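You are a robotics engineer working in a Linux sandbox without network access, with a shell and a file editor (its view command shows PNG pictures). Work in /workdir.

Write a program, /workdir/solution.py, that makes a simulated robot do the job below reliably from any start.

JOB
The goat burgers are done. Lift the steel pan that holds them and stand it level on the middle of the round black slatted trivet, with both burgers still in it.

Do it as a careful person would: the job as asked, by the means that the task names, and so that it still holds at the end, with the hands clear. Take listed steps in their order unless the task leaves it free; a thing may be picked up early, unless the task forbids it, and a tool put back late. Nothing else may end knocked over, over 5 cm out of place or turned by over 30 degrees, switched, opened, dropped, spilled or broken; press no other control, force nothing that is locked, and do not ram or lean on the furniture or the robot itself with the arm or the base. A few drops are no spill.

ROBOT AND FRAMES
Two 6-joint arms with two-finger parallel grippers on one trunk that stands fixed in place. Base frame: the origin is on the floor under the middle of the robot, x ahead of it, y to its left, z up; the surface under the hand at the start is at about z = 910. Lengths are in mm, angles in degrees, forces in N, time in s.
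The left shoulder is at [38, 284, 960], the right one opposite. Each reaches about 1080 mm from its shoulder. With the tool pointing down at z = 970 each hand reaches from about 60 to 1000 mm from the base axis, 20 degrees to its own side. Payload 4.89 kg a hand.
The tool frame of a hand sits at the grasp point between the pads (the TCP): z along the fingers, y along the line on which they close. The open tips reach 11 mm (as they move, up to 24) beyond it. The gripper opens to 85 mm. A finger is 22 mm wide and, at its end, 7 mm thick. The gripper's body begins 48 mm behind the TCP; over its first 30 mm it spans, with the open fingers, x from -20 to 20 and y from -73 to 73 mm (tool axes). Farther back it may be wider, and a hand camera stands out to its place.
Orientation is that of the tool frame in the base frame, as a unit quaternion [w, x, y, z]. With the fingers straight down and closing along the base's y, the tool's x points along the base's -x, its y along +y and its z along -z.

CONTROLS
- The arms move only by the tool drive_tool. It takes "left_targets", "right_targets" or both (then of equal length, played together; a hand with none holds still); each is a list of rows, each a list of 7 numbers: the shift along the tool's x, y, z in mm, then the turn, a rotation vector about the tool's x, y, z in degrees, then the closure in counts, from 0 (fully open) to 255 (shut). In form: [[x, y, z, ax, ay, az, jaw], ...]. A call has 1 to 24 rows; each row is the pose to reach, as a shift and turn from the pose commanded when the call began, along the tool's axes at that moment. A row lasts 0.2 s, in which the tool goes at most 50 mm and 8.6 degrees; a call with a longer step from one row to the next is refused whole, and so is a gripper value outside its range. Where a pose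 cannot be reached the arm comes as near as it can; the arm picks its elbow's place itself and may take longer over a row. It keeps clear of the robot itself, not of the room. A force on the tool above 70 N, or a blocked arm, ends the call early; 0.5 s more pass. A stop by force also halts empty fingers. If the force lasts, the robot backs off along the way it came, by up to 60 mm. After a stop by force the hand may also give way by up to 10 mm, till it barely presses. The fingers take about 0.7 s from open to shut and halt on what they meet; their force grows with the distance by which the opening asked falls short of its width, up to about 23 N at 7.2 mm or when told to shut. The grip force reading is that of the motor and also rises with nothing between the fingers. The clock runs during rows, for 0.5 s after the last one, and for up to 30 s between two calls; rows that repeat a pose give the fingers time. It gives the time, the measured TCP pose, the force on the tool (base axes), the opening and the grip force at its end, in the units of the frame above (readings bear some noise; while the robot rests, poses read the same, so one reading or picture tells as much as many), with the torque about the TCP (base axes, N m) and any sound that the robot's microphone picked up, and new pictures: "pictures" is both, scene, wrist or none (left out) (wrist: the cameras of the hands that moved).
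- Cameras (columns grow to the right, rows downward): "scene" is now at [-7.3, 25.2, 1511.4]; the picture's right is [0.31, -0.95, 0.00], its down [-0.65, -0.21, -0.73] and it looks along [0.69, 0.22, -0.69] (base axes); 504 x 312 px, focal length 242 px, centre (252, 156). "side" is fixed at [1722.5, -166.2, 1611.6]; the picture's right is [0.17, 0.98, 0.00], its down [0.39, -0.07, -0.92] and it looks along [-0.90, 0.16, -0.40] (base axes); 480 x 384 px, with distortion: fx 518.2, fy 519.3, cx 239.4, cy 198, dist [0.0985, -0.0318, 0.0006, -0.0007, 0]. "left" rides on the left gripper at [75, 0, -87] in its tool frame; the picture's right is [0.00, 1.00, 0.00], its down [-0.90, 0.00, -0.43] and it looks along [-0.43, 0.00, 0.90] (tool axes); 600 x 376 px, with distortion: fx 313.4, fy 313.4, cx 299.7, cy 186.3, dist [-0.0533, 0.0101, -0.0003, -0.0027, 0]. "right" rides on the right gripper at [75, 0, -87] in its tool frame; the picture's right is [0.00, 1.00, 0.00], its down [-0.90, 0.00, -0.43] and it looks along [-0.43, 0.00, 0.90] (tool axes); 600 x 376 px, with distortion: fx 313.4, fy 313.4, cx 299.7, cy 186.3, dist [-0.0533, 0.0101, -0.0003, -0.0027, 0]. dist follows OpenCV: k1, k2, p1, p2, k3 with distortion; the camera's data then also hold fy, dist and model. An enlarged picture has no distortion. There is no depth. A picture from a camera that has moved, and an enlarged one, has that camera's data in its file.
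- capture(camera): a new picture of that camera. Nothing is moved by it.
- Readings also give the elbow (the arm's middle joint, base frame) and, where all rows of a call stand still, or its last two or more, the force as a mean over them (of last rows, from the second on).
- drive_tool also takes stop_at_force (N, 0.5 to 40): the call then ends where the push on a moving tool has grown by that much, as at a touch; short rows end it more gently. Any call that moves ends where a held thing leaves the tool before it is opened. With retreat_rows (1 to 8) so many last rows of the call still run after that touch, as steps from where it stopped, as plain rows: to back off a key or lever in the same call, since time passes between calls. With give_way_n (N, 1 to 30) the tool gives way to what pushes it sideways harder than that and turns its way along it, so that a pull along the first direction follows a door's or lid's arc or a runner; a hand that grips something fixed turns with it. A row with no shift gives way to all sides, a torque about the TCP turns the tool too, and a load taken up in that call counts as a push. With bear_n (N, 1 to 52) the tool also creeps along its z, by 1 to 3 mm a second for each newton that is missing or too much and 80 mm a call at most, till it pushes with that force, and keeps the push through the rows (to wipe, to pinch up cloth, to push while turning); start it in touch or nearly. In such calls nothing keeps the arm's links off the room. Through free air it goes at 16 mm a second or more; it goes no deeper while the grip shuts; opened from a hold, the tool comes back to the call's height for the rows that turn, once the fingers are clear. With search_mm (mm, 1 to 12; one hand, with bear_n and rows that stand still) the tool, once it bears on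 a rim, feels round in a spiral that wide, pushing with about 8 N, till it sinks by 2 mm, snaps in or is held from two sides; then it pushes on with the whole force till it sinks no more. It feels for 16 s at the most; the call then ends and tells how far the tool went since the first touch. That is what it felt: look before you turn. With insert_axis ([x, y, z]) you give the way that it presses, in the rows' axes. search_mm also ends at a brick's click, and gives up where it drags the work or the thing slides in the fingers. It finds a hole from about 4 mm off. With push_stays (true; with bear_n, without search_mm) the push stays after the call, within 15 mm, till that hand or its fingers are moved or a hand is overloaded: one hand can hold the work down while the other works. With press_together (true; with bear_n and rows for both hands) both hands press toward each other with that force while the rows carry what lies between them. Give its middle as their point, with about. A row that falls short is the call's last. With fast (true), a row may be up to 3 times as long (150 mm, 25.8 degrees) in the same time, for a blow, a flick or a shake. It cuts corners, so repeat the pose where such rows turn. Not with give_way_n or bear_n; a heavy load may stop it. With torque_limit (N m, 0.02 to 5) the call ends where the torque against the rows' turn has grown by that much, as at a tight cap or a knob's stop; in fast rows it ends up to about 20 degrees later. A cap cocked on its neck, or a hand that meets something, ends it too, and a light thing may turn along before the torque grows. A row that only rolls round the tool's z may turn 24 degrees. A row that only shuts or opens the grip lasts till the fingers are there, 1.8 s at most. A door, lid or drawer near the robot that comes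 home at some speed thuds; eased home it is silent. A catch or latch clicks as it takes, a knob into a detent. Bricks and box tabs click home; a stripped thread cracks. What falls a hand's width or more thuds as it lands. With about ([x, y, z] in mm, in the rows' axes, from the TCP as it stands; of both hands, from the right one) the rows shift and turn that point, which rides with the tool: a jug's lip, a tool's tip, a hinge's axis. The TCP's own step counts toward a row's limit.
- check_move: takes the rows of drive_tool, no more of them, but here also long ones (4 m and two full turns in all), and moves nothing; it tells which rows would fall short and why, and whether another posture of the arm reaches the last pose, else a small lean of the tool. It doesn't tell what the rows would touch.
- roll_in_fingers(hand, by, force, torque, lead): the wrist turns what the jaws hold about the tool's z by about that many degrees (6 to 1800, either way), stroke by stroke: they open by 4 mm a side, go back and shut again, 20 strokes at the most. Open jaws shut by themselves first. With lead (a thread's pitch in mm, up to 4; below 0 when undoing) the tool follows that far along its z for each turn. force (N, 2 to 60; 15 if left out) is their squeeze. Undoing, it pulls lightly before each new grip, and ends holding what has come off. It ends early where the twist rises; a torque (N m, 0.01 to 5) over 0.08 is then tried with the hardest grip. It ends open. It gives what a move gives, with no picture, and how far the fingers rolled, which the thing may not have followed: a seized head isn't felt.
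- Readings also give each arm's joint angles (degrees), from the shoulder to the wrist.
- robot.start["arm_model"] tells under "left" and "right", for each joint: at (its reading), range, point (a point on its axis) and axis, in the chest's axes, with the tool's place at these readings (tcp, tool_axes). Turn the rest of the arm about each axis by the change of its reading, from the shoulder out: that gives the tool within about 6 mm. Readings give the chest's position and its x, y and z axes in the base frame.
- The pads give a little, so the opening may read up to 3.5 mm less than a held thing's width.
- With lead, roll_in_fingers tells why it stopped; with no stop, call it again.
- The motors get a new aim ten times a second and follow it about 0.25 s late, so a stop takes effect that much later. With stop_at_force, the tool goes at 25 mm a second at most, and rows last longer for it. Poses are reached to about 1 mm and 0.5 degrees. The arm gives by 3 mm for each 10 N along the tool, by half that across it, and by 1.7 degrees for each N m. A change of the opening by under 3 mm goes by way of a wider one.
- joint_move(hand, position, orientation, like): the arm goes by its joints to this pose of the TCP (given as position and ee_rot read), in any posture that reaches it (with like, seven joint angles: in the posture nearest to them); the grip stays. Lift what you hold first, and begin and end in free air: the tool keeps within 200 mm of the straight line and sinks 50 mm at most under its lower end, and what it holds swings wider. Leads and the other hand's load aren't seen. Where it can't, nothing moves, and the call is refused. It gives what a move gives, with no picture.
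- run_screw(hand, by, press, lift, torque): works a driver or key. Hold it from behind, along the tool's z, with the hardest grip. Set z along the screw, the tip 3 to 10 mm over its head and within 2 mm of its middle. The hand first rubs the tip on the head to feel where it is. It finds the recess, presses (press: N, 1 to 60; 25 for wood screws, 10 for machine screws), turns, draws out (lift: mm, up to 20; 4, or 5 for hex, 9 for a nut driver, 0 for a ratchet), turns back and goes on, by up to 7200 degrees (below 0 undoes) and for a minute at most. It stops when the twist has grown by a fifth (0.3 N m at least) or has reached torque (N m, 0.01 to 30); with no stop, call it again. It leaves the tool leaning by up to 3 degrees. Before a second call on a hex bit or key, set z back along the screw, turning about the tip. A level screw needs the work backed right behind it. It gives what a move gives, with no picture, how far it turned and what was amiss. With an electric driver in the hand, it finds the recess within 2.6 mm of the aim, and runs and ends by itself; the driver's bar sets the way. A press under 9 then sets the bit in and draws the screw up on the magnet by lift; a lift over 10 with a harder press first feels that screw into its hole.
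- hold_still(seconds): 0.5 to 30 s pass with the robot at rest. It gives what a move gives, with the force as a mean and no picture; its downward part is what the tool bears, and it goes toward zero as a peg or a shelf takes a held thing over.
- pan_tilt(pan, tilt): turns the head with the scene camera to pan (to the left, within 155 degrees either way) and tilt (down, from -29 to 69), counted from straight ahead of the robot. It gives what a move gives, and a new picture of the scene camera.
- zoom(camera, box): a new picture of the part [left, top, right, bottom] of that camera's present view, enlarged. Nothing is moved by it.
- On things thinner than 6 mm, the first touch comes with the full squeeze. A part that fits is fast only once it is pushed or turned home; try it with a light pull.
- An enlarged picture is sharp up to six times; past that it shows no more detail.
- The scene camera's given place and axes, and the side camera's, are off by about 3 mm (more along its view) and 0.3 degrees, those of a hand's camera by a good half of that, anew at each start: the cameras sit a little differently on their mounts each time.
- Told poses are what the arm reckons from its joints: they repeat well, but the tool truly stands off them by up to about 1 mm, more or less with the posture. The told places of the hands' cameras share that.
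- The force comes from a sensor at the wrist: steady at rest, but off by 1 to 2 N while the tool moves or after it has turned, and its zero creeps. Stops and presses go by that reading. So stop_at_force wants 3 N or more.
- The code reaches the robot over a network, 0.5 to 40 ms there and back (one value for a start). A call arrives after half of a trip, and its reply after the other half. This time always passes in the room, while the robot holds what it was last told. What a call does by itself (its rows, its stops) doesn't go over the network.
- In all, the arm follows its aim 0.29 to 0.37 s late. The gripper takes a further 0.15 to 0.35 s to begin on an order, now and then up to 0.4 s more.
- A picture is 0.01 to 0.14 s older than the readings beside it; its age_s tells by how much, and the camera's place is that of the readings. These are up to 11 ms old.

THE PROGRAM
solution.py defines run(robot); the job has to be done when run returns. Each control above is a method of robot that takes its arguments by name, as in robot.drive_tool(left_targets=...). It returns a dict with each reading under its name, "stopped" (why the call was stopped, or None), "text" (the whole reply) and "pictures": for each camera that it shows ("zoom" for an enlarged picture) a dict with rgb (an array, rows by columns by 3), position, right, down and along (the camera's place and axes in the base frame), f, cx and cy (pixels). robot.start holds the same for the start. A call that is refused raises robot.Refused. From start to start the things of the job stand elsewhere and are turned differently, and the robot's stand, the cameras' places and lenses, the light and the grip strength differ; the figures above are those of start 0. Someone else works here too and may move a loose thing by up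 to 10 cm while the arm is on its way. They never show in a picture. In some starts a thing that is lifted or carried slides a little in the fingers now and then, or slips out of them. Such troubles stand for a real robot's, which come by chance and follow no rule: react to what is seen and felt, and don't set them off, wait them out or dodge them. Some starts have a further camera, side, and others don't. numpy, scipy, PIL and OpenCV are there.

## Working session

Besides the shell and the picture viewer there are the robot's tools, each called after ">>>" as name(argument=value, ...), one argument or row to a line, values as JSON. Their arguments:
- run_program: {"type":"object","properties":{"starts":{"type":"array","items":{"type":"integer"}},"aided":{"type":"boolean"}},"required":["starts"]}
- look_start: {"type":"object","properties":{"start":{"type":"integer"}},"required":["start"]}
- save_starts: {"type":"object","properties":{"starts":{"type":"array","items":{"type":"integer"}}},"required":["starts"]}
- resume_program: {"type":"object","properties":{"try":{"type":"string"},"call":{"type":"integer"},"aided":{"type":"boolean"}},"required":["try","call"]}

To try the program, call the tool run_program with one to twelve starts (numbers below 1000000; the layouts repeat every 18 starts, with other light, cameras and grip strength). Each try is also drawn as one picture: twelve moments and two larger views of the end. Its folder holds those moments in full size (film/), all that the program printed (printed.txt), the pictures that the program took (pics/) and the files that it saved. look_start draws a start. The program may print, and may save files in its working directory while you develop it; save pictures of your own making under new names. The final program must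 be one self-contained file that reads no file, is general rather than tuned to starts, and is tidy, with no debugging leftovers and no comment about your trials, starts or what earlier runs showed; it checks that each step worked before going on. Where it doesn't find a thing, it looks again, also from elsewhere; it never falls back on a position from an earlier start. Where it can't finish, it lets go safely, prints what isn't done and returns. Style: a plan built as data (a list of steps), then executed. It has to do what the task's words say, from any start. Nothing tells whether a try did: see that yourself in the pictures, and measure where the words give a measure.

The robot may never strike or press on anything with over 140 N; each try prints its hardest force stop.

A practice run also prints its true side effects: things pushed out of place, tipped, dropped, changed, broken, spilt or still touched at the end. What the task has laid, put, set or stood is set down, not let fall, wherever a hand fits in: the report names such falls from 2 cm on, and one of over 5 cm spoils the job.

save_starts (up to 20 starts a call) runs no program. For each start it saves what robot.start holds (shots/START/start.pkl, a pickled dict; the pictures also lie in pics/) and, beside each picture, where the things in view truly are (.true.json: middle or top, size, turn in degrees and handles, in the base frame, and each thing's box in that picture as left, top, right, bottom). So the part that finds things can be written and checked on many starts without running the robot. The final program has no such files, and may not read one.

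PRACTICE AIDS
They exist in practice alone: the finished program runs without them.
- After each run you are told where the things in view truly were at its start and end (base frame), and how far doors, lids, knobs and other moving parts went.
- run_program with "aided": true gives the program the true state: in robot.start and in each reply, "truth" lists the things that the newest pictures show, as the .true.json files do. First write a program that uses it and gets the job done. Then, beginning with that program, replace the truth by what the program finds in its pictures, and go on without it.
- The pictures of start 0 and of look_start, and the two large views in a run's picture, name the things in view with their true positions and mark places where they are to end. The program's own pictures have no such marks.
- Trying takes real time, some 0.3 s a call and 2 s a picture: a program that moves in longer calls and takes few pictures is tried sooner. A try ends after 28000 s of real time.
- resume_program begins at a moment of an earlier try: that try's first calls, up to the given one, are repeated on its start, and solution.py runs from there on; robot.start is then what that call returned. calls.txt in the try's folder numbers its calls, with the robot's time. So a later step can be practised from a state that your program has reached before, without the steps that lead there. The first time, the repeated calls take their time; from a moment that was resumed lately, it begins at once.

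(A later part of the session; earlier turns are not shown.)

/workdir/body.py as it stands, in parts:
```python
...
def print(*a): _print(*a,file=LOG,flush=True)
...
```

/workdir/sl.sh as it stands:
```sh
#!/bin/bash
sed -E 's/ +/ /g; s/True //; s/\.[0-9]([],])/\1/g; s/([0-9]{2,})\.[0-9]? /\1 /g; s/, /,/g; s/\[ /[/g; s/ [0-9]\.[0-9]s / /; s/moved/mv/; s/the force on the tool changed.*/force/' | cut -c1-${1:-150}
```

>>> run_program(
  starts=[18,19,20,21,22,23,24,25,26,27,28,29],
)

```text
start 18: the program ran to its end; ended at 51 s after 74 calls; force stops 0; side effects: none; picture: runs/014_start18/film.png
truly, at the start (base frame, mm): saute pan middle [543.0, 280.0, 1045.0], turned 137.0 degrees; trivet top [533.0, -236.0, 928.0], turned 127.0 degrees; induction hob plus key middle [438.0, 137.0, 971.0], slid to -0.0 (shut 0.0, open 2.0); induction hob minus key middle [438.0, 187.0, 971.0], slid to -0.0 (shut 0.0, open 2.0); induction hob power key middle [438.0, 87.0, 971.0], slid to -0.0 (shut 0.0, open 2.0); trivet middle [533.0, -236.0, 919.0], turned 127.0 degrees; goat burger middle [629.0, 245.0, 991.0]; goat burger middle [651.0, 154.0, 991.0]; induction hob middle [596.0, 192.0, 940.0], turned 90.0 degrees
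truly, at the end (base frame, mm): saute pan middle [499.0, -115.0, 1002.0], turned 105.0 degrees; trivet top [533.0, -236.0, 928.0], turned 127.0 degrees; induction hob power key middle [438.0, 87.0, 971.0], slid to -0.0 (shut 0.0, open 2.0); goat burger middle [522.0, -280.0, 948.0]; induction hob plus key middle [438.0, 137.0, 971.0], slid to -0.0 (shut 0.0, open 2.0); goat burger middle [553.0, -191.0, 948.0]; trivet middle [533.0, -236.0, 919.0], turned 127.0 degrees; induction hob middle [596.0, 192.0, 940.0], turned 90.0 degrees; induction hob plug middle [850.0, -313.0, 978.0], turned -180.0 degrees; utensil drawer middle [584.0, -80.0, 779.0], slid to 0.0 (shut 0.0, open 420.0); lid middle [885.0, 112.0, 1157.0], turned 85.0 degrees; induction hob cord middle [806.0, -118.0, 917.0]
truly, parts that move: induction hob plus key slides from 0 (shut) to 2 (open) mm: -0 at the start, -0 to -0 on the way, -0 at the end; induction hob minus key slides from 0 (shut) to 2 (open) mm: -0 at the start, -0 to -0 on the way, -0 at the end; induction hob power key slides from 0 (shut) to 2 (open) mm: -0 at the start, -0 to -0 on the way, -0 at the end; cutlery drawer slides from 0 (shut) to 420 (open) mm: 0 at the start, 0 to 0 on the way, 0 at the end; utensil drawer slides from 0 (shut) to 420 (open) mm: 0 at the start, 0 to 0 on the way, 0 at the end
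Done: the pan stands 3 mm from the trivet's middle, -1 mm from its top and tilted by 0.7 degrees, with both burgers in it.

start 19: the program ran to its end; ended at 55 s after 80 calls; force stops 0; side effects: none; picture: runs/014_start19/film.png
truly, at the start (base frame, mm): saute pan middle [543.0, 280.0, 1045.0], turned 137.0 degrees; trivet top [597.0, -297.0, 928.0], turned -136.0 degrees; induction hob minus key middle [438.0, 187.0, 971.0], slid to -0.0 (shut 0.0, open 2.0); induction hob plus key middle [438.0, 137.0, 971.0], slid to -0.0 (shut 0.0, open 2.0); induction hob power key middle [438.0, 87.0, 971.0], slid to -0.0 (shut 0.0, open 2.0); trivet middle [597.0, -297.0, 919.0], turned -136.0 degrees; goat burger middle [629.0, 245.0, 991.0]; goat burger middle [651.0, 154.0, 991.0]; induction hob middle [596.0, 192.0, 940.0], turned 90.0 degrees; induction hob plug middle [850.0, -313.0, 978.0], turned -180.0 degrees
truly, at the end (base frame, mm): saute pan middle [564.0, -177.0, 1002.0], turned 104.0 degrees; trivet top [597.0, -297.0, 928.0], turned -136.0 degrees; goat burger middle [586.0, -341.0, 948.0]; goat burger middle [618.0, -253.0, 948.0]; trivet middle [597.0, -297.0, 919.0], turned -136.0 degrees; induction hob power key middle [438.0, 87.0, 971.0], slid to -0.0 (shut 0.0, open 2.0); induction hob plug middle [850.0, -313.0, 978.0], turned -180.0 degrees; induction hob plus key middle [438.0, 137.0, 971.0], slid to -0.0 (shut 0.0, open 2.0); induction hob minus key middle [438.0, 187.0, 971.0], slid to -0.0 (shut 0.0, open 2.0); induction hob cord middle [806.0, -118.0, 917.0]; induction hob middle [596.0, 192.0, 940.0], turned 90.0 degrees; lid middle [885.0, 112.0, 1157.0], turned 85.0 degrees; utensil drawer middle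 [584.0, -80.0, 779.0], slid to 0.0 (shut 0.0, open 420.0); oil bottle middle [885.0, 112.0, 1036.0], turned 85.0 degrees
truly, parts that move: induction hob minus key slides from 0 (shut) to 2 (open) mm: -0 at the start, -0 to -0 on the way, -0 at the end; induction hob plus key slides from 0 (shut) to 2 (open) mm: -0 at the start, -0 to -0 on the way, -0 at the end; induction hob power key slides from 0 (shut) to 2 (open) mm: -0 at the start, -0 to -0 on the way, -0 at the end; cutlery drawer slides from 0 (shut) to 420 (open) mm: 0 at the start, 0 to 0 on the way, 0 at the end; utensil drawer slides from 0 (shut) to 420 (open) mm: 0 at the start, 0 to 0 on the way, 0 at the end
Done: the pan stands 3 mm from the trivet's middle, +0 mm from its top and tilted by 0.6 degrees, with both burgers in it.

start 20: the program ran to its end; ended at 54 s after 71 calls; force stops 0; side effects: none; picture: runs/014_start20/film.png
truly, at the start (base frame, mm): saute pan middle [543.0, 280.0, 1045.0], turned 137.0 degrees; trivet top [518.0, -112.0, 928.0], turned 37.0 degrees; induction hob minus key middle [438.0, 187.0, 971.0], slid to -0.0 (shut 0.0, open 2.0); goat burger middle [629.0, 245.0, 991.0]; induction hob plus key middle [438.0, 137.0, 971.0], slid to -0.0 (shut 0.0, open 2.0); induction hob power key middle [438.0, 87.0, 971.0], slid to -0.0 (shut 0.0, open 2.0); goat burger middle [651.0, 154.0, 991.0]; induction hob middle [596.0, 192.0, 940.0], turned 90.0 degrees; trivet middle [518.0, -112.0, 919.0], turned 37.0 degrees; dip spoon middle [676.0, 476.0, 949.0], turned -138.0 degrees; lid middle [885.0, 112.0, 1157.0], turned 85.0 degrees
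truly, at the end (base frame, mm): saute pan middle [486.0, 8.0, 1002.0], turned 104.0 degrees; trivet top [518.0, -112.0, 928.0], turned 37.0 degrees; induction hob power key middle [438.0, 87.0, 971.0], slid to -0.0 (shut 0.0, open 2.0); induction hob plus key middle [438.0, 137.0, 971.0], slid to -0.0 (shut 0.0, open 2.0); induction hob minus key middle [438.0, 187.0, 971.0], slid to -0.0 (shut 0.0, open 2.0); goat burger middle [508.0, -157.0, 948.0]; goat burger middle [540.0, -68.0, 948.0]; trivet middle [518.0, -112.0, 919.0], turned 37.0 degrees; induction hob middle [596.0, 192.0, 940.0], turned 90.0 degrees; induction hob plug middle [850.0, -313.0, 978.0], turned -180.0 degrees; induction hob cord middle [806.0, -118.0, 917.0]; lid middle [885.0, 112.0, 1157.0], turned 85.0 degrees; utensil drawer middle [584.0, -80.0, 779.0], slid to 0.0 (shut 0.0, open 420.0)
truly, parts that move: induction hob minus key slides from 0 (shut) to 2 (open) mm: -0 at the start, -0 to -0 on the way, -0 at the end; induction hob plus key slides from 0 (shut) to 2 (open) mm: -0 at the start, -0 to -0 on the way, -0 at the end; induction hob power key slides from 0 (shut) to 2 (open) mm: -0 at the start, -0 to -0 on the way, -0 at the end; utensil drawer slides from 0 (shut) to 420 (open) mm: 0 at the start, 0 to 0 on the way, 0 at the end; cutlery drawer slides from 0 (shut) to 420 (open) mm: 0 at the start, 0 to 0 on the way, 0 at the end
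Done: the pan stands 2 mm from the trivet's middle, +2 mm from its top and tilted by 0.5 degrees, with both burgers in it.

start 21: the program ran to its end; ended at 67 s after 89 calls; force stops 0; side effects: none; picture: runs/014_start21/film.png
truly, at the start (base frame, mm): saute pan middle [493.0, 280.0, 1045.0], turned 137.0 degrees; trivet top [545.0, -249.0, 928.0], turned -95.0 degrees; induction hob plus key middle [388.0, 137.0, 971.0], slid to -0.0 (shut 0.0, open 2.0); induction hob minus key middle [388.0, 187.0, 971.0], slid to -0.0 (shut 0.0, open 2.0); induction hob power key middle [388.0, 87.0, 971.0], slid to -0.0 (shut 0.0, open 2.0); goat burger middle [601.0, 154.0, 991.0]; goat burger middle [579.0, 245.0, 991.0]; induction hob middle [546.0, 192.0, 940.0], turned 90.0 degrees; trivet middle [545.0, -249.0, 919.0], turned -95.0 degrees
truly, at the end (base frame, mm): saute pan middle [514.0, -132.0, 1002.0], turned 105.0 degrees; trivet top [545.0, -249.0, 928.0], turned -95.0 degrees; goat burger middle [537.0, -302.0, 948.0]; induction hob power key middle [388.0, 87.0, 971.0], slid to -0.0 (shut 0.0, open 2.0); goat burger middle [568.0, -210.0, 948.0]; trivet middle [545.0, -249.0, 919.0], turned -95.0 degrees; induction hob plus key middle [388.0, 137.0, 971.0], slid to -0.0 (shut 0.0, open 2.0); induction hob plug middle [800.0, -313.0, 978.0], turned -180.0 degrees; induction hob minus key middle [388.0, 187.0, 971.0], slid to -0.0 (shut 0.0, open 2.0); induction hob middle [546.0, 192.0, 940.0], turned 90.0 degrees; lid middle [835.0, 112.0, 1157.0], turned 85.0 degrees; induction hob cord middle [756.0, -118.0, 917.0]; utensil drawer middle [534.0, -80.0, 779.0], slid to 0.0 (shut 0.0, open 420.0); oil bottle middle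 [835.0, 112.0, 1036.0], turned 85.0 degrees
truly, parts that move: induction hob plus key slides from 0 (shut) to 2 (open) mm: -0 at the start, -0 to -0 on the way, -0 at the end; induction hob minus key slides from 0 (shut) to 2 (open) mm: -0 at the start, -0 to -0 on the way, -0 at the end; induction hob power key slides from 0 (shut) to 2 (open) mm: -0 at the start, -0 to -0 on the way, -0 at the end; cutlery drawer slides from 0 (shut) to 420 (open) mm: 0 at the start, 0 to 0 on the way, 0 at the end; utensil drawer slides from 0 (shut) to 420 (open) mm: 0 at the start, 0 to 0 on the way, 0 at the end
At the step 'carry', the pan is out of the right hand; going on from 'find pan'.
Done: the pan stands 1 mm from the trivet's middle, +0 mm from its top and tilted by 0.5 degrees, with both burgers in it.

start 22: the program ran to its end; ended at 53 s after 71 calls; force stops 0; side effects: none; picture: runs/014_start22/film.png
truly, at the start (base frame, mm): saute pan middle [593.0, 280.0, 1045.0], turned 137.0 degrees; trivet top [582.0, -159.0, 928.0], turned 51.0 degrees; induction hob minus key middle [488.0, 187.0, 971.0], slid to -0.0 (shut 0.0, open 2.0); induction hob plus key middle [488.0, 137.0, 971.0], slid to -0.0 (shut 0.0, open 2.0); goat burger middle [679.0, 245.0, 991.0]; induction hob power key middle [488.0, 87.0, 971.0], slid to -0.0 (shut 0.0, open 2.0); induction hob middle [646.0, 192.0, 940.0], turned 90.0 degrees; goat burger middle [701.0, 154.0, 991.0]; trivet middle [582.0, -159.0, 919.0], turned 51.0 degrees; dip spoon middle [726.0, 476.0, 949.0], turned -138.0 degrees
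truly, at the end (base frame, mm): saute pan middle [549.0, -40.0, 1002.0], turned 105.0 degrees; trivet top [582.0, -159.0, 928.0], turned 51.0 degrees; induction hob power key middle [488.0, 87.0, 971.0], slid to -0.0 (shut 0.0, open 2.0); induction hob plus key middle [488.0, 137.0, 971.0], slid to -0.0 (shut 0.0, open 2.0); goat burger middle [573.0, -204.0, 948.0]; induction hob minus key middle [488.0, 187.0, 971.0], slid to -0.0 (shut 0.0, open 2.0); goat burger middle [603.0, -115.0, 948.0]; trivet middle [582.0, -159.0, 919.0], turned 51.0 degrees; induction hob middle [646.0, 192.0, 940.0], turned 90.0 degrees; induction hob plug middle [900.0, -313.0, 978.0], turned -180.0 degrees; induction hob cord middle [856.0, -118.0, 917.0]; lid middle [935.0, 112.0, 1157.0], turned 85.0 degrees; utensil drawer middle [634.0, -80.0, 779.0], slid to 0.0 (shut 0.0, open 420.0); oil bottle middle [935.0, 112.0, 1036.0], turned 85.0 degrees
truly, parts that move: induction hob minus key slides from 0 (shut) to 2 (open) mm: -0 at the start, -0 to -0 on the way, -0 at the end; induction hob plus key slides from 0 (shut) to 2 (open) mm: -0 at the start, -0 to -0 on the way, -0 at the end; induction hob power key slides from 0 (shut) to 2 (open) mm: -0 at the start, -0 to -0 on the way, -0 at the end; utensil drawer slides from 0 (shut) to 420 (open) mm: 0 at the start, 0 to 0 on the way, 0 at the end; cutlery drawer slides from 0 (shut) to 420 (open) mm: 0 at the start, 0 to 0 on the way, 0 at the end
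Done: the pan stands 1 mm from the trivet's middle, +2 mm from its top and tilted by 0.7 degrees, with both burgers in it.

start 23: the program ran to its end; ended at 65 s after 86 calls; force stops 0; side effects: none; picture: runs/014_start23/film.png
truly, at the start (base frame, mm): saute pan middle [543.0, 230.0, 1045.0], turned 137.0 degrees; trivet top [544.0, -168.0, 928.0], turned 53.0 degrees; trivet middle [544.0, -168.0, 919.0], turned 53.0 degrees; induction hob minus key middle [438.0, 137.0, 971.0], slid to -0.0 (shut 0.0, open 2.0); induction hob plus key middle [438.0, 87.0, 971.0], slid to -0.0 (shut 0.0, open 2.0); induction hob power key middle [438.0, 37.0, 971.0], slid to -0.0 (shut 0.0, open 2.0); goat burger middle [629.0, 195.0, 991.0]; goat burger middle [651.0, 104.0, 991.0]; induction hob middle [596.0, 142.0, 940.0], turned 90.0 degrees; induction hob cord middle [806.0, -168.0, 917.0]; induction hob plug middle [850.0, -363.0, 978.0], turned -180.0 degrees
truly, at the end (base frame, mm): saute pan middle [511.0, -51.0, 1002.0], turned 104.0 degrees; trivet top [544.0, -168.0, 928.0], turned 53.0 degrees; induction hob power key middle [438.0, 37.0, 971.0], slid to -0.0 (shut 0.0, open 2.0); induction hob plus key middle [438.0, 87.0, 971.0], slid to -0.0 (shut 0.0, open 2.0); induction hob minus key middle [438.0, 137.0, 971.0], slid to -0.0 (shut 0.0, open 2.0); goat burger middle [531.0, -216.0, 948.0]; induction hob middle [596.0, 142.0, 940.0], turned 90.0 degrees; goat burger middle [563.0, -127.0, 948.0]; trivet middle [544.0, -168.0, 919.0], turned 53.0 degrees; induction hob plug middle [850.0, -363.0, 978.0], turned -180.0 degrees; induction hob cord middle [806.0, -168.0, 917.0]; lid middle [885.0, 62.0, 1157.0], turned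 85.0 degrees; oil bottle middle [885.0, 62.0, 1036.0], turned 85.0 degrees; utensil drawer middle [584.0, -130.0, 779.0], slid to 0.0 (shut 0.0, open 420.0)
truly, parts that move: induction hob minus key slides from 0 (shut) to 2 (open) mm: -0 at the start, -0 to -0 on the way, -0 at the end; induction hob plus key slides from 0 (shut) to 2 (open) mm: -0 at the start, -0 to -0 on the way, -0 at the end; induction hob power key slides from 0 (shut) to 2 (open) mm: -0 at the start, -0 to -0 on the way, -0 at the end; utensil drawer slides from 0 (shut) to 420 (open) mm: 0 at the start, 0 to 0 on the way, 0 at the end; cutlery drawer slides from 0 (shut) to 420 (open) mm: 0 at the start, 0 to 0 on the way, 0 at the end
At the step 'carry', the pan is out of the left hand; going on from 'find pan'.
Done: the pan stands 5 mm from the trivet's middle, -2 mm from its top and tilted by 0.4 degrees, with both burgers in it.

start 24: the program ran to its end; ended at 65 s after 89 calls; force stops 0; side effects: none; picture: runs/014_start24/film.png
truly, at the start (base frame, mm): saute pan middle [543.0, 280.0, 1045.0], turned 137.0 degrees; trivet top [528.0, -169.0, 928.0], turned -101.0 degrees; trivet middle [528.0, -169.0, 919.0], turned -101.0 degrees; induction hob plus key middle [438.0, 137.0, 971.0], slid to -0.0 (shut 0.0, open 2.0); induction hob minus key middle [438.0, 187.0, 971.0], slid to -0.0 (shut 0.0, open 2.0); induction hob power key middle [438.0, 87.0, 971.0], slid to -0.0 (shut 0.0, open 2.0); goat burger middle [629.0, 245.0, 991.0]; goat burger middle [651.0, 154.0, 991.0]; induction hob middle [596.0, 192.0, 940.0], turned 90.0 degrees; utensil drawer middle [584.0, -80.0, 779.0], slid to 0.0 (shut 0.0, open 420.0); induction hob cord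 middle [806.0, -118.0, 917.0]
truly, at the end (base frame, mm): saute pan middle [496.0, -51.0, 1002.0], turned 105.0 degrees; trivet top [528.0, -169.0, 928.0], turned -101.0 degrees; induction hob power key middle [438.0, 87.0, 971.0], slid to -0.0 (shut 0.0, open 2.0); induction hob plus key middle [438.0, 137.0, 971.0], slid to -0.0 (shut 0.0, open 2.0); goat burger middle [519.0, -216.0, 948.0]; induction hob minus key middle [438.0, 187.0, 971.0], slid to -0.0 (shut 0.0, open 2.0); goat burger middle [548.0, -125.0, 948.0]; trivet middle [528.0, -169.0, 919.0], turned -101.0 degrees; induction hob middle [596.0, 192.0, 940.0], turned 90.0 degrees; induction hob plug middle [850.0, -313.0, 978.0], turned -180.0 degrees; induction hob cord middle [806.0, -118.0, 917.0]; lid middle [885.0, 112.0, 1157.0], turned 85.0 degrees; utensil drawer middle [584.0, -80.0, 779.0], slid to 0.0 (shut 0.0, open 420.0)
truly, parts that move: induction hob plus key slides from 0 (shut) to 2 (open) mm: -0 at the start, -0 to -0 on the way, -0 at the end; induction hob minus key slides from 0 (shut) to 2 (open) mm: -0 at the start, -0 to -0 on the way, -0 at the end; induction hob power key slides from 0 (shut) to 2 (open) mm: -0 at the start, -0 to -0 on the way, -0 at the end; utensil drawer slides from 0 (shut) to 420 (open) mm: 0 at the start, 0 to 0 on the way, 0 at the end; cutlery drawer slides from 0 (shut) to 420 (open) mm: 0 at the start, 0 to 0 on the way, 0 at the end
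At the step 'carry', the pan is out of the left hand; going on from 'find pan'.
Done: the pan stands 2 mm from the trivet's middle, +4 mm from its top and tilted by 0.5 degrees, with both burgers in it.

start 25: the program ran to its end; ended at 89 s after 110 calls; force stops 0; side effects: none; picture: runs/014_start25/film.png
truly, at the start (base frame, mm): saute pan middle [543.0, 230.0, 1045.0], turned 137.0 degrees; trivet top [459.0, -190.0, 928.0], turned -39.0 degrees; goat burger middle [629.0, 196.0, 991.0]; induction hob minus key middle [438.0, 137.0, 971.0], slid to -0.0 (shut 0.0, open 2.0); goat burger middle [651.0, 104.0, 991.0]; induction hob plus key middle [438.0, 87.0, 971.0], slid to -0.0 (shut 0.0, open 2.0); induction hob middle [596.0, 142.0, 940.0], turned 90.0 degrees; induction hob power key middle [438.0, 37.0, 971.0], slid to -0.0 (shut 0.0, open 2.0); trivet middle [459.0, -190.0, 919.0], turned -39.0 degrees; lid middle [885.0, 62.0, 1157.0], turned 85.0 degrees; dip spoon middle [676.0, 426.0, 949.0], turned -138.0 degrees; oil bottle middle [885.0, 62.0, 1036.0], turned 85.0 degrees
truly, at the end (base frame, mm): saute pan middle [426.0, -71.0, 1002.0], turned 105.0 degrees; trivet top [459.0, -190.0, 928.0], turned -39.0 degrees; induction hob power key middle [438.0, 37.0, 971.0], slid to -0.0 (shut 0.0, open 2.0); induction hob plus key middle [438.0, 87.0, 971.0], slid to -0.0 (shut 0.0, open 2.0); goat burger middle [451.0, -239.0, 948.0]; induction hob minus key middle [438.0, 137.0, 971.0], slid to -0.0 (shut 0.0, open 2.0); goat burger middle [480.0, -148.0, 948.0]; trivet middle [459.0, -190.0, 919.0], turned -39.0 degrees; induction hob middle [596.0, 142.0, 940.0], turned 90.0 degrees; induction hob plug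 middle [850.0, -363.0, 978.0], turned -180.0 degrees; induction hob cord middle [806.0, -167.0, 917.0]
truly, parts that move: induction hob minus key slides from 0 (shut) to 2 (open) mm: -0 at the start, -0 to -0 on the way, -0 at the end; induction hob plus key slides from 0 (shut) to 2 (open) mm: -0 at the start, -0 to -0 on the way, -0 at the end; induction hob power key slides from 0 (shut) to 2 (open) mm: -0 at the start, -0 to -0 on the way, -0 at the end; cutlery drawer slides from 0 (shut) to 420 (open) mm: 0 at the start, 0 to 0 on the way, 0 at the end; utensil drawer slides from 0 (shut) to 420 (open) mm: 0 at the start, 0 to 0 on the way, 0 at the end
At the step 'lift', the pan is out of the right hand; going on from 'find pan'.
At the step 'carry', the pan is out of the left hand; going on from 'find pan'.
Done: the pan stands 2 mm from the trivet's middle, +0 mm from its top and tilted by 0.3 degrees, with both burgers in it.

start 26: the program ran to its end; ended at 52 s after 72 calls; force stops 0; side effects: none; picture: runs/014_start26/film.png
truly, at the start (base frame, mm): saute pan middle [593.0, 330.0, 1045.0], turned 137.0 degrees; trivet top [647.0, -80.0, 928.0], turned 70.0 degrees; induction hob minus key middle [488.0, 237.0, 971.0], slid to -0.0 (shut 0.0, open 2.0); induction hob plus key middle [488.0, 187.0, 971.0], slid to -0.0 (shut 0.0, open 2.0); induction hob power key middle [488.0, 137.0, 971.0], slid to -0.0 (shut 0.0, open 2.0); goat burger middle [679.0, 295.0, 991.0]; induction hob middle [646.0, 242.0, 940.0], turned 90.0 degrees; goat burger middle [701.0, 204.0, 991.0]; trivet middle [647.0, -80.0, 919.0], turned 70.0 degrees
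truly, at the end (base frame, mm): saute pan middle [615.0, 41.0, 1002.0], turned 104.0 degrees; trivet top [647.0, -80.0, 928.0], turned 70.0 degrees; induction hob power key middle [488.0, 137.0, 971.0], slid to -0.0 (shut 0.0, open 2.0); induction hob plus key middle [488.0, 187.0, 971.0], slid to -0.0 (shut 0.0, open 2.0); goat burger middle [637.0, -123.0, 948.0]; induction hob minus key middle [488.0, 237.0, 971.0], slid to -0.0 (shut 0.0, open 2.0); induction hob middle [646.0, 242.0, 940.0], turned 90.0 degrees; trivet middle [647.0, -80.0, 919.0], turned 70.0 degrees; goat burger middle [669.0, -35.0, 948.0]; induction hob plug middle [900.0, -263.0, 978.0], turned -180.0 degrees; lid middle [935.0, 162.0, 1157.0], turned 85.0 degrees; induction hob cord middle [856.0, -68.0, 917.0]; oil bottle middle [935.0, 162.0, 1036.0], turned 85.0 degrees; utensil drawer middle [634.0, -30.0, 779.0], slid to 0.0 (shut 0.0, open 420.0); pepper mill middle [1040.0, -40.0, 1000.0], turned 90.0 degrees
truly, parts that move: induction hob minus key slides from 0 (shut) to 2 (open) mm: -0 at the start, -0 to -0 on the way, -0 at the end; induction hob plus key slides from 0 (shut) to 2 (open) mm: -0 at the start, -0 to -0 on the way, -0 at the end; induction hob power key slides from 0 (shut) to 2 (open) mm: -0 at the start, -0 to -0 on the way, -0 at the end; utensil drawer slides from 0 (shut) to 420 (open) mm: 0 at the start, 0 to 0 on the way, 0 at the end; cutlery drawer slides from 0 (shut) to 420 (open) mm: 0 at the start, 0 to 0 on the way, 0 at the end
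Done: the pan stands 5 mm from the trivet's middle, +1 mm from its top and tilted by 0.9 degrees, with both burgers in it.

start 27: the program ran to its end; ended at 82 s after 107 calls; force stops 0; side effects: none; picture: runs/014_start27/film.png
truly, at the start (base frame, mm): saute pan middle [593.0, 280.0, 1045.0], turned 137.0 degrees; trivet top [552.0, -189.0, 928.0], turned -54.0 degrees; trivet middle [552.0, -189.0, 919.0], turned -54.0 degrees; induction hob minus key middle [488.0, 187.0, 971.0], slid to -0.0 (shut 0.0, open 2.0); induction hob plus key middle [488.0, 137.0, 971.0], slid to -0.0 (shut 0.0, open 2.0); induction hob power key middle [488.0, 87.0, 971.0], slid to -0.0 (shut 0.0, open 2.0); induction hob cord middle [856.0, -118.0, 917.0]; goat burger middle [679.0, 245.0, 991.0]
truly, at the end (base frame, mm): saute pan middle [519.0, -71.0, 1002.0], turned 105.0 degrees; trivet top [552.0, -189.0, 928.0], turned -54.0 degrees; induction hob power key middle [488.0, 87.0, 971.0], slid to -0.0 (shut 0.0, open 2.0); induction hob plus key middle [488.0, 137.0, 971.0], slid to -0.0 (shut 0.0, open 2.0); goat burger middle [543.0, -239.0, 948.0]; induction hob minus key middle [488.0, 187.0, 971.0], slid to -0.0 (shut 0.0, open 2.0); goat burger middle [573.0, -148.0, 948.0]; trivet middle [552.0, -189.0, 919.0], turned -54.0 degrees; induction hob middle [646.0, 192.0, 940.0], turned 90.0 degrees; induction hob plug middle [900.0, -313.0, 978.0], turned -180.0 degrees; induction hob cord middle [856.0, -118.0, 917.0]; utensil drawer middle [634.0, -80.0, 779.0], slid to 0.0 (shut 0.0, open 420.0)
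truly, parts that move: induction hob minus key slides from 0 (shut) to 2 (open) mm: -0 at the start, -0 to -0 on the way, -0 at the end; induction hob plus key slides from 0 (shut) to 2 (open) mm: -0 at the start, -0 to -0 on the way, -0 at the end; induction hob power key slides from 0 (shut) to 2 (open) mm: -0 at the start, -0 to -0 on the way, -0 at the end; utensil drawer slides from 0 (shut) to 420 (open) mm: 0 at the start, 0 to 0 on the way, 0 at the end; cutlery drawer slides from 0 (shut) to 420 (open) mm: 0 at the start, 0 to 0 on the way, 0 at the end
At the step 'lift', the pan is out of the left hand; going on from 'find pan'.
At the step 'lift', the pan is out of the right hand; going on from 'find pan'.
Done: the pan stands 3 mm from the trivet's middle, +2 mm from its top and tilted by 0.6 degrees, with both burgers in it.

start 28: the program ran to its end; ended at 53 s after 75 calls; force stops 0; side effects: none; picture: runs/014_start28/film.png
truly, at the start (base frame, mm): saute pan middle [493.0, 230.0, 1045.0], turned 137.0 degrees; trivet top [438.0, -221.0, 928.0], turned -149.0 degrees; trivet middle [438.0, -221.0, 919.0], turned -149.0 degrees; induction hob minus key middle [388.0, 137.0, 971.0], slid to -0.0 (shut 0.0, open 2.0); induction hob plus key middle [388.0, 87.0, 971.0], slid to -0.0 (shut 0.0, open 2.0); induction hob power key middle [388.0, 37.0, 971.0], slid to -0.0 (shut 0.0, open 2.0); goat burger middle [579.0, 195.0, 991.0]; induction hob plug middle [800.0, -363.0, 978.0], turned -180.0 degrees; goat burger middle [601.0, 104.0, 991.0]; induction hob middle [546.0, 142.0, 940.0], turned 90.0 degrees; induction hob cord middle [756.0, -168.0, 917.0]
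truly, at the end (base frame, mm): saute pan middle [407.0, -103.0, 1002.0], turned 105.0 degrees; trivet top [438.0, -221.0, 928.0], turned -149.0 degrees; induction hob power key middle [388.0, 37.0, 971.0], slid to -0.0 (shut 0.0, open 2.0); induction hob plus key middle [388.0, 87.0, 971.0], slid to -0.0 (shut 0.0, open 2.0); goat burger middle [429.0, -268.0, 948.0]; induction hob minus key middle [388.0, 137.0, 971.0], slid to -0.0 (shut 0.0, open 2.0); goat burger middle [460.0, -179.0, 948.0]; trivet middle [438.0, -221.0, 919.0], turned -149.0 degrees; induction hob middle [546.0, 142.0, 940.0], turned 90.0 degrees; induction hob plug middle [800.0, -363.0, 978.0], turned -180.0 degrees; induction hob cord middle [756.0, -168.0, 917.0]; utensil drawer middle [534.0, -130.0, 779.0], slid to 0.0 (shut 0.0, open 420.0)
truly, parts that move: induction hob minus key slides from 0 (shut) to 2 (open) mm: -0 at the start, -0 to -0 on the way, -0 at the end; induction hob plus key slides from 0 (shut) to 2 (open) mm: -0 at the start, -0 to -0 on the way, -0 at the end; induction hob power key slides from 0 (shut) to 2 (open) mm: -0 at the start, -0 to -0 on the way, -0 at the end; utensil drawer slides from 0 (shut) to 420 (open) mm: 0 at the start, 0 to 0 on the way, 0 at the end; cutlery drawer slides from 0 (shut) to 420 (open) mm: 0 at the start, 0 to 0 on the way, 0 at the end
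Done: the pan stands 1 mm from the trivet's middle, +1 mm from its top and tilted by 0.7 degrees, with both burgers in it.

start 29: the program ran to its end; ended at 50 s after 69 calls; force stops 0; side effects: none; picture: runs/014_start29/film.png
truly, at the start (base frame, mm): saute pan middle [543.0, 330.0, 1045.0], turned 137.0 degrees; trivet top [610.0, -100.0, 928.0], turned -32.0 degrees; induction hob minus key middle [438.0, 237.0, 971.0], slid to -0.0 (shut 0.0, open 2.0); induction hob plus key middle [438.0, 187.0, 971.0], slid to -0.0 (shut 0.0, open 2.0); trivet middle [610.0, -100.0, 919.0], turned -32.0 degrees; induction hob power key middle [438.0, 137.0, 971.0], slid to -0.0 (shut 0.0, open 2.0); goat burger middle [629.0, 295.0, 991.0]; goat burger middle [651.0, 204.0, 991.0]; induction hob middle [596.0, 242.0, 940.0], turned 90.0 degrees; utensil drawer middle [584.0, -30.0, 779.0], slid to 0.0 (shut 0.0, open 420.0); induction hob cord middle [806.0, -68.0, 917.0]
truly, at the end (base frame, mm): saute pan middle [579.0, 19.0, 1002.0], turned 105.0 degrees; trivet top [610.0, -100.0, 928.0], turned -32.0 degrees; induction hob power key middle [438.0, 137.0, 971.0], slid to -0.0 (shut 0.0, open 2.0); goat burger middle [602.0, -145.0, 948.0]; induction hob plus key middle [438.0, 187.0, 971.0], slid to -0.0 (shut 0.0, open 2.0); induction hob minus key middle [438.0, 237.0, 971.0], slid to -0.0 (shut 0.0, open 2.0); induction hob middle [596.0, 242.0, 940.0], turned 90.0 degrees; goat burger middle [633.0, -56.0, 948.0]; trivet middle [610.0, -100.0, 919.0], turned -32.0 degrees; induction hob plug middle [850.0, -263.0, 978.0], turned -180.0 degrees; lid middle [885.0, 162.0, 1157.0], turned 85.0 degrees; induction hob cord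 middle [806.0, -68.0, 917.0]; oil bottle middle [885.0, 162.0, 1036.0], turned 85.0 degrees; utensil drawer middle [584.0, -30.0, 779.0], slid to 0.0 (shut 0.0, open 420.0); pepper mill middle [990.0, -40.0, 1000.0], turned 90.0 degrees
truly, parts that move: induction hob minus key slides from 0 (shut) to 2 (open) mm: -0 at the start, -0 to -0 on the way, -0 at the end; induction hob plus key slides from 0 (shut) to 2 (open) mm: -0 at the start, -0 to -0 on the way, -0 at the end; induction hob power key slides from 0 (shut) to 2 (open) mm: -0 at the start, -0 to -0 on the way, -0 at the end; utensil drawer slides from 0 (shut) to 420 (open) mm: 0 at the start, 0 to 0 on the way, 0 at the end; cutlery drawer slides from 0 (shut) to 420 (open) mm: 0 at the start, 0 to 0 on the way, 0 at the end
Done: the pan stands 2 mm from the trivet's middle, +1 mm from its top and tilted by 0.5 degrees, with both burgers in it.
```

```bash
cd /workdir && cat > stats.py <<'EOF'
import re,sys,glob,numpy as np
for d in sorted(sum((glob.glob(a) for a in sys.argv[1:]),[])):
    t=open(d+'/log.txt').read()
    gf=[int(x) for x in re.findall(r'g2[3-6]\.\d/(\d+)',t)]
    sup=[float(x) for x in re.findall(r'sup ([\d.]+)',t)]
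    sl=[float(y) for x in re.findall(r'slide \[(.*?)\]',t) if x for y in x.split(',')]
    cres=[float(x) for x in re.findall(r'\] ([-\d.]+) slat [\d.]+ least',t)]
    F=max(np.linalg.norm(eval(x)) for x in re.findall(r'F(\[.*?\])',t))
    print(d[5:].ljust(13),'grip',int(np.median(gf)),'setbacks',t.count('SETBACK'),'minsup',min(sup),'slide',round(min(sl)),round(max(sl)),'edge',min(cres or [9]),'maxF %.0f'%F)
EOF
python stats.py 'runs/014_*'; sed -n '/STEP lift/,/STEP set down/p' runs/014_start25/log.txt | grep -E "pan#|SETB|!" | ./sl.sh 80; head -12 runs/014_start27/log.txt | ./sl.sh 100
```

```text
014_start18   grip 43 setbacks 0 minsup 0.7 slide -2 0 edge 0.92 maxF 10
014_start19   grip 28 setbacks 0 minsup 0.76 slide 1 4 edge 0.89 maxF 11
014_start20   grip 39 setbacks 0 minsup 0.78 slide 0 4 edge 0.93 maxF 11
014_start21   grip 38 setbacks 1 minsup 0.75 slide -1 5 edge 0.94 maxF 11
014_start22   grip 35 setbacks 0 minsup 0.72 slide -2 2 edge 0.9 maxF 9
014_start23   grip 28 setbacks 1 minsup 0.71 slide -5 9 edge 0.99 maxF 10
014_start24   grip 26 setbacks 1 minsup 0.74 slide 1 10 edge 0.97 maxF 10
014_start25   grip 32 setbacks 2 minsup 0.68 slide -3 29 edge 0.95 maxF 11
014_start26   grip 31 setbacks 0 minsup 0.68 slide -5 1 edge 0.93 maxF 9
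014_start27   grip 21 setbacks 2 minsup 0.74 slide -2 26 edge 0.91 maxF 10
014_start28   grip 26 setbacks 0 minsup 0.76 slide 1 3 edge 0.94 maxF 10
014_start29   grip 43 setbacks 0 minsup 0.76 slide 1 5 edge 0.88 maxF 10
 pan#7 [631 150 980] h137 t4.5 mv 29 sup 0.76 slide [-0,28] 1.1s
SETBACK Setback('the pan is out of the right hand')
 pan#8 [624 156 982] h137 t5.5 mv 30 sup 0.73 slide [-0] 0.6s
 pan#9 [624 156 981] h137 t5.5 mv 0.5 sup 0.74 slide [-0] 0.6s
 pan#10 [623 156 982] h137 t5.5 mv 1.5 sup 0.71 slide [-0] 0.6s
 pan#11 [626 154 1000] h137 t0.6 mv 5.9 sup 0.68 slide [-3,-3] 1.4s
SETBACK Setback('the pan is out of the left hand')
 pan#12 [598 86 978] h130 t4.3 mv 39 sup 0.93 slide [10] 0.7s
 pan#13 [599 86 979] h130 t4.2 mv 0.9 sup 0.94 slide [10] 0.6s
 pan#14 [600 85 979] h130 t4.1 mv 2.0 sup 0.74 slide [10] 0.7s
 pan#15 [602 84 1001] h130 t0.3 mv 2.5 sup 0.75 slide [-3,7] 1.3s
 pan#16 [565 15 1000] h123 t0.3 mv 1.9 sup 0.80 slide [-1,8] 0.0s
 pan#18 [530 -51 997] h117 t0.8 mv 4.6 sup 0.80 slide [2,10] 1.1s
 pan#20 [494 -121 998] h111 t0.3 mv 1.8 sup 0.81 slide [2,9] 0.0s
 pan#23 [461 -190 999] h105 t0.2 mv 1.4 sup 0.80 slide [2,10] 0.0s
STEP empty hands
STEP find pan
 pan#1 [683 198 973] h137 t0.3 mv 2.1 sup 0.96 slide [] 1.2s
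STEP find trivet
 trivet#2 [557 -188 928 ] 1.00 slat 0.21
 t 6.4 l [347,171,1284] F[0,-1,-0] g85.1/0 | r [517,-188,1197] F[-1,-0,0] g85.1/0
 trivet#3 [550 -188 928 ] 1.00 slat 0.14
 trivet#4 [558 -188 928 ] 0.94 slat 0.36
STEP free handle
STEP hover
 t 10 l [530,336,1151] F[-0,-0,-1] g66.4/0 | r [776,113,1139] F[-2,-2,-0] g38.0/0
 pan#5 [684 198 973] h137 t0.6 mv 1.8 sup 0.98 slide [] 1.2s
```

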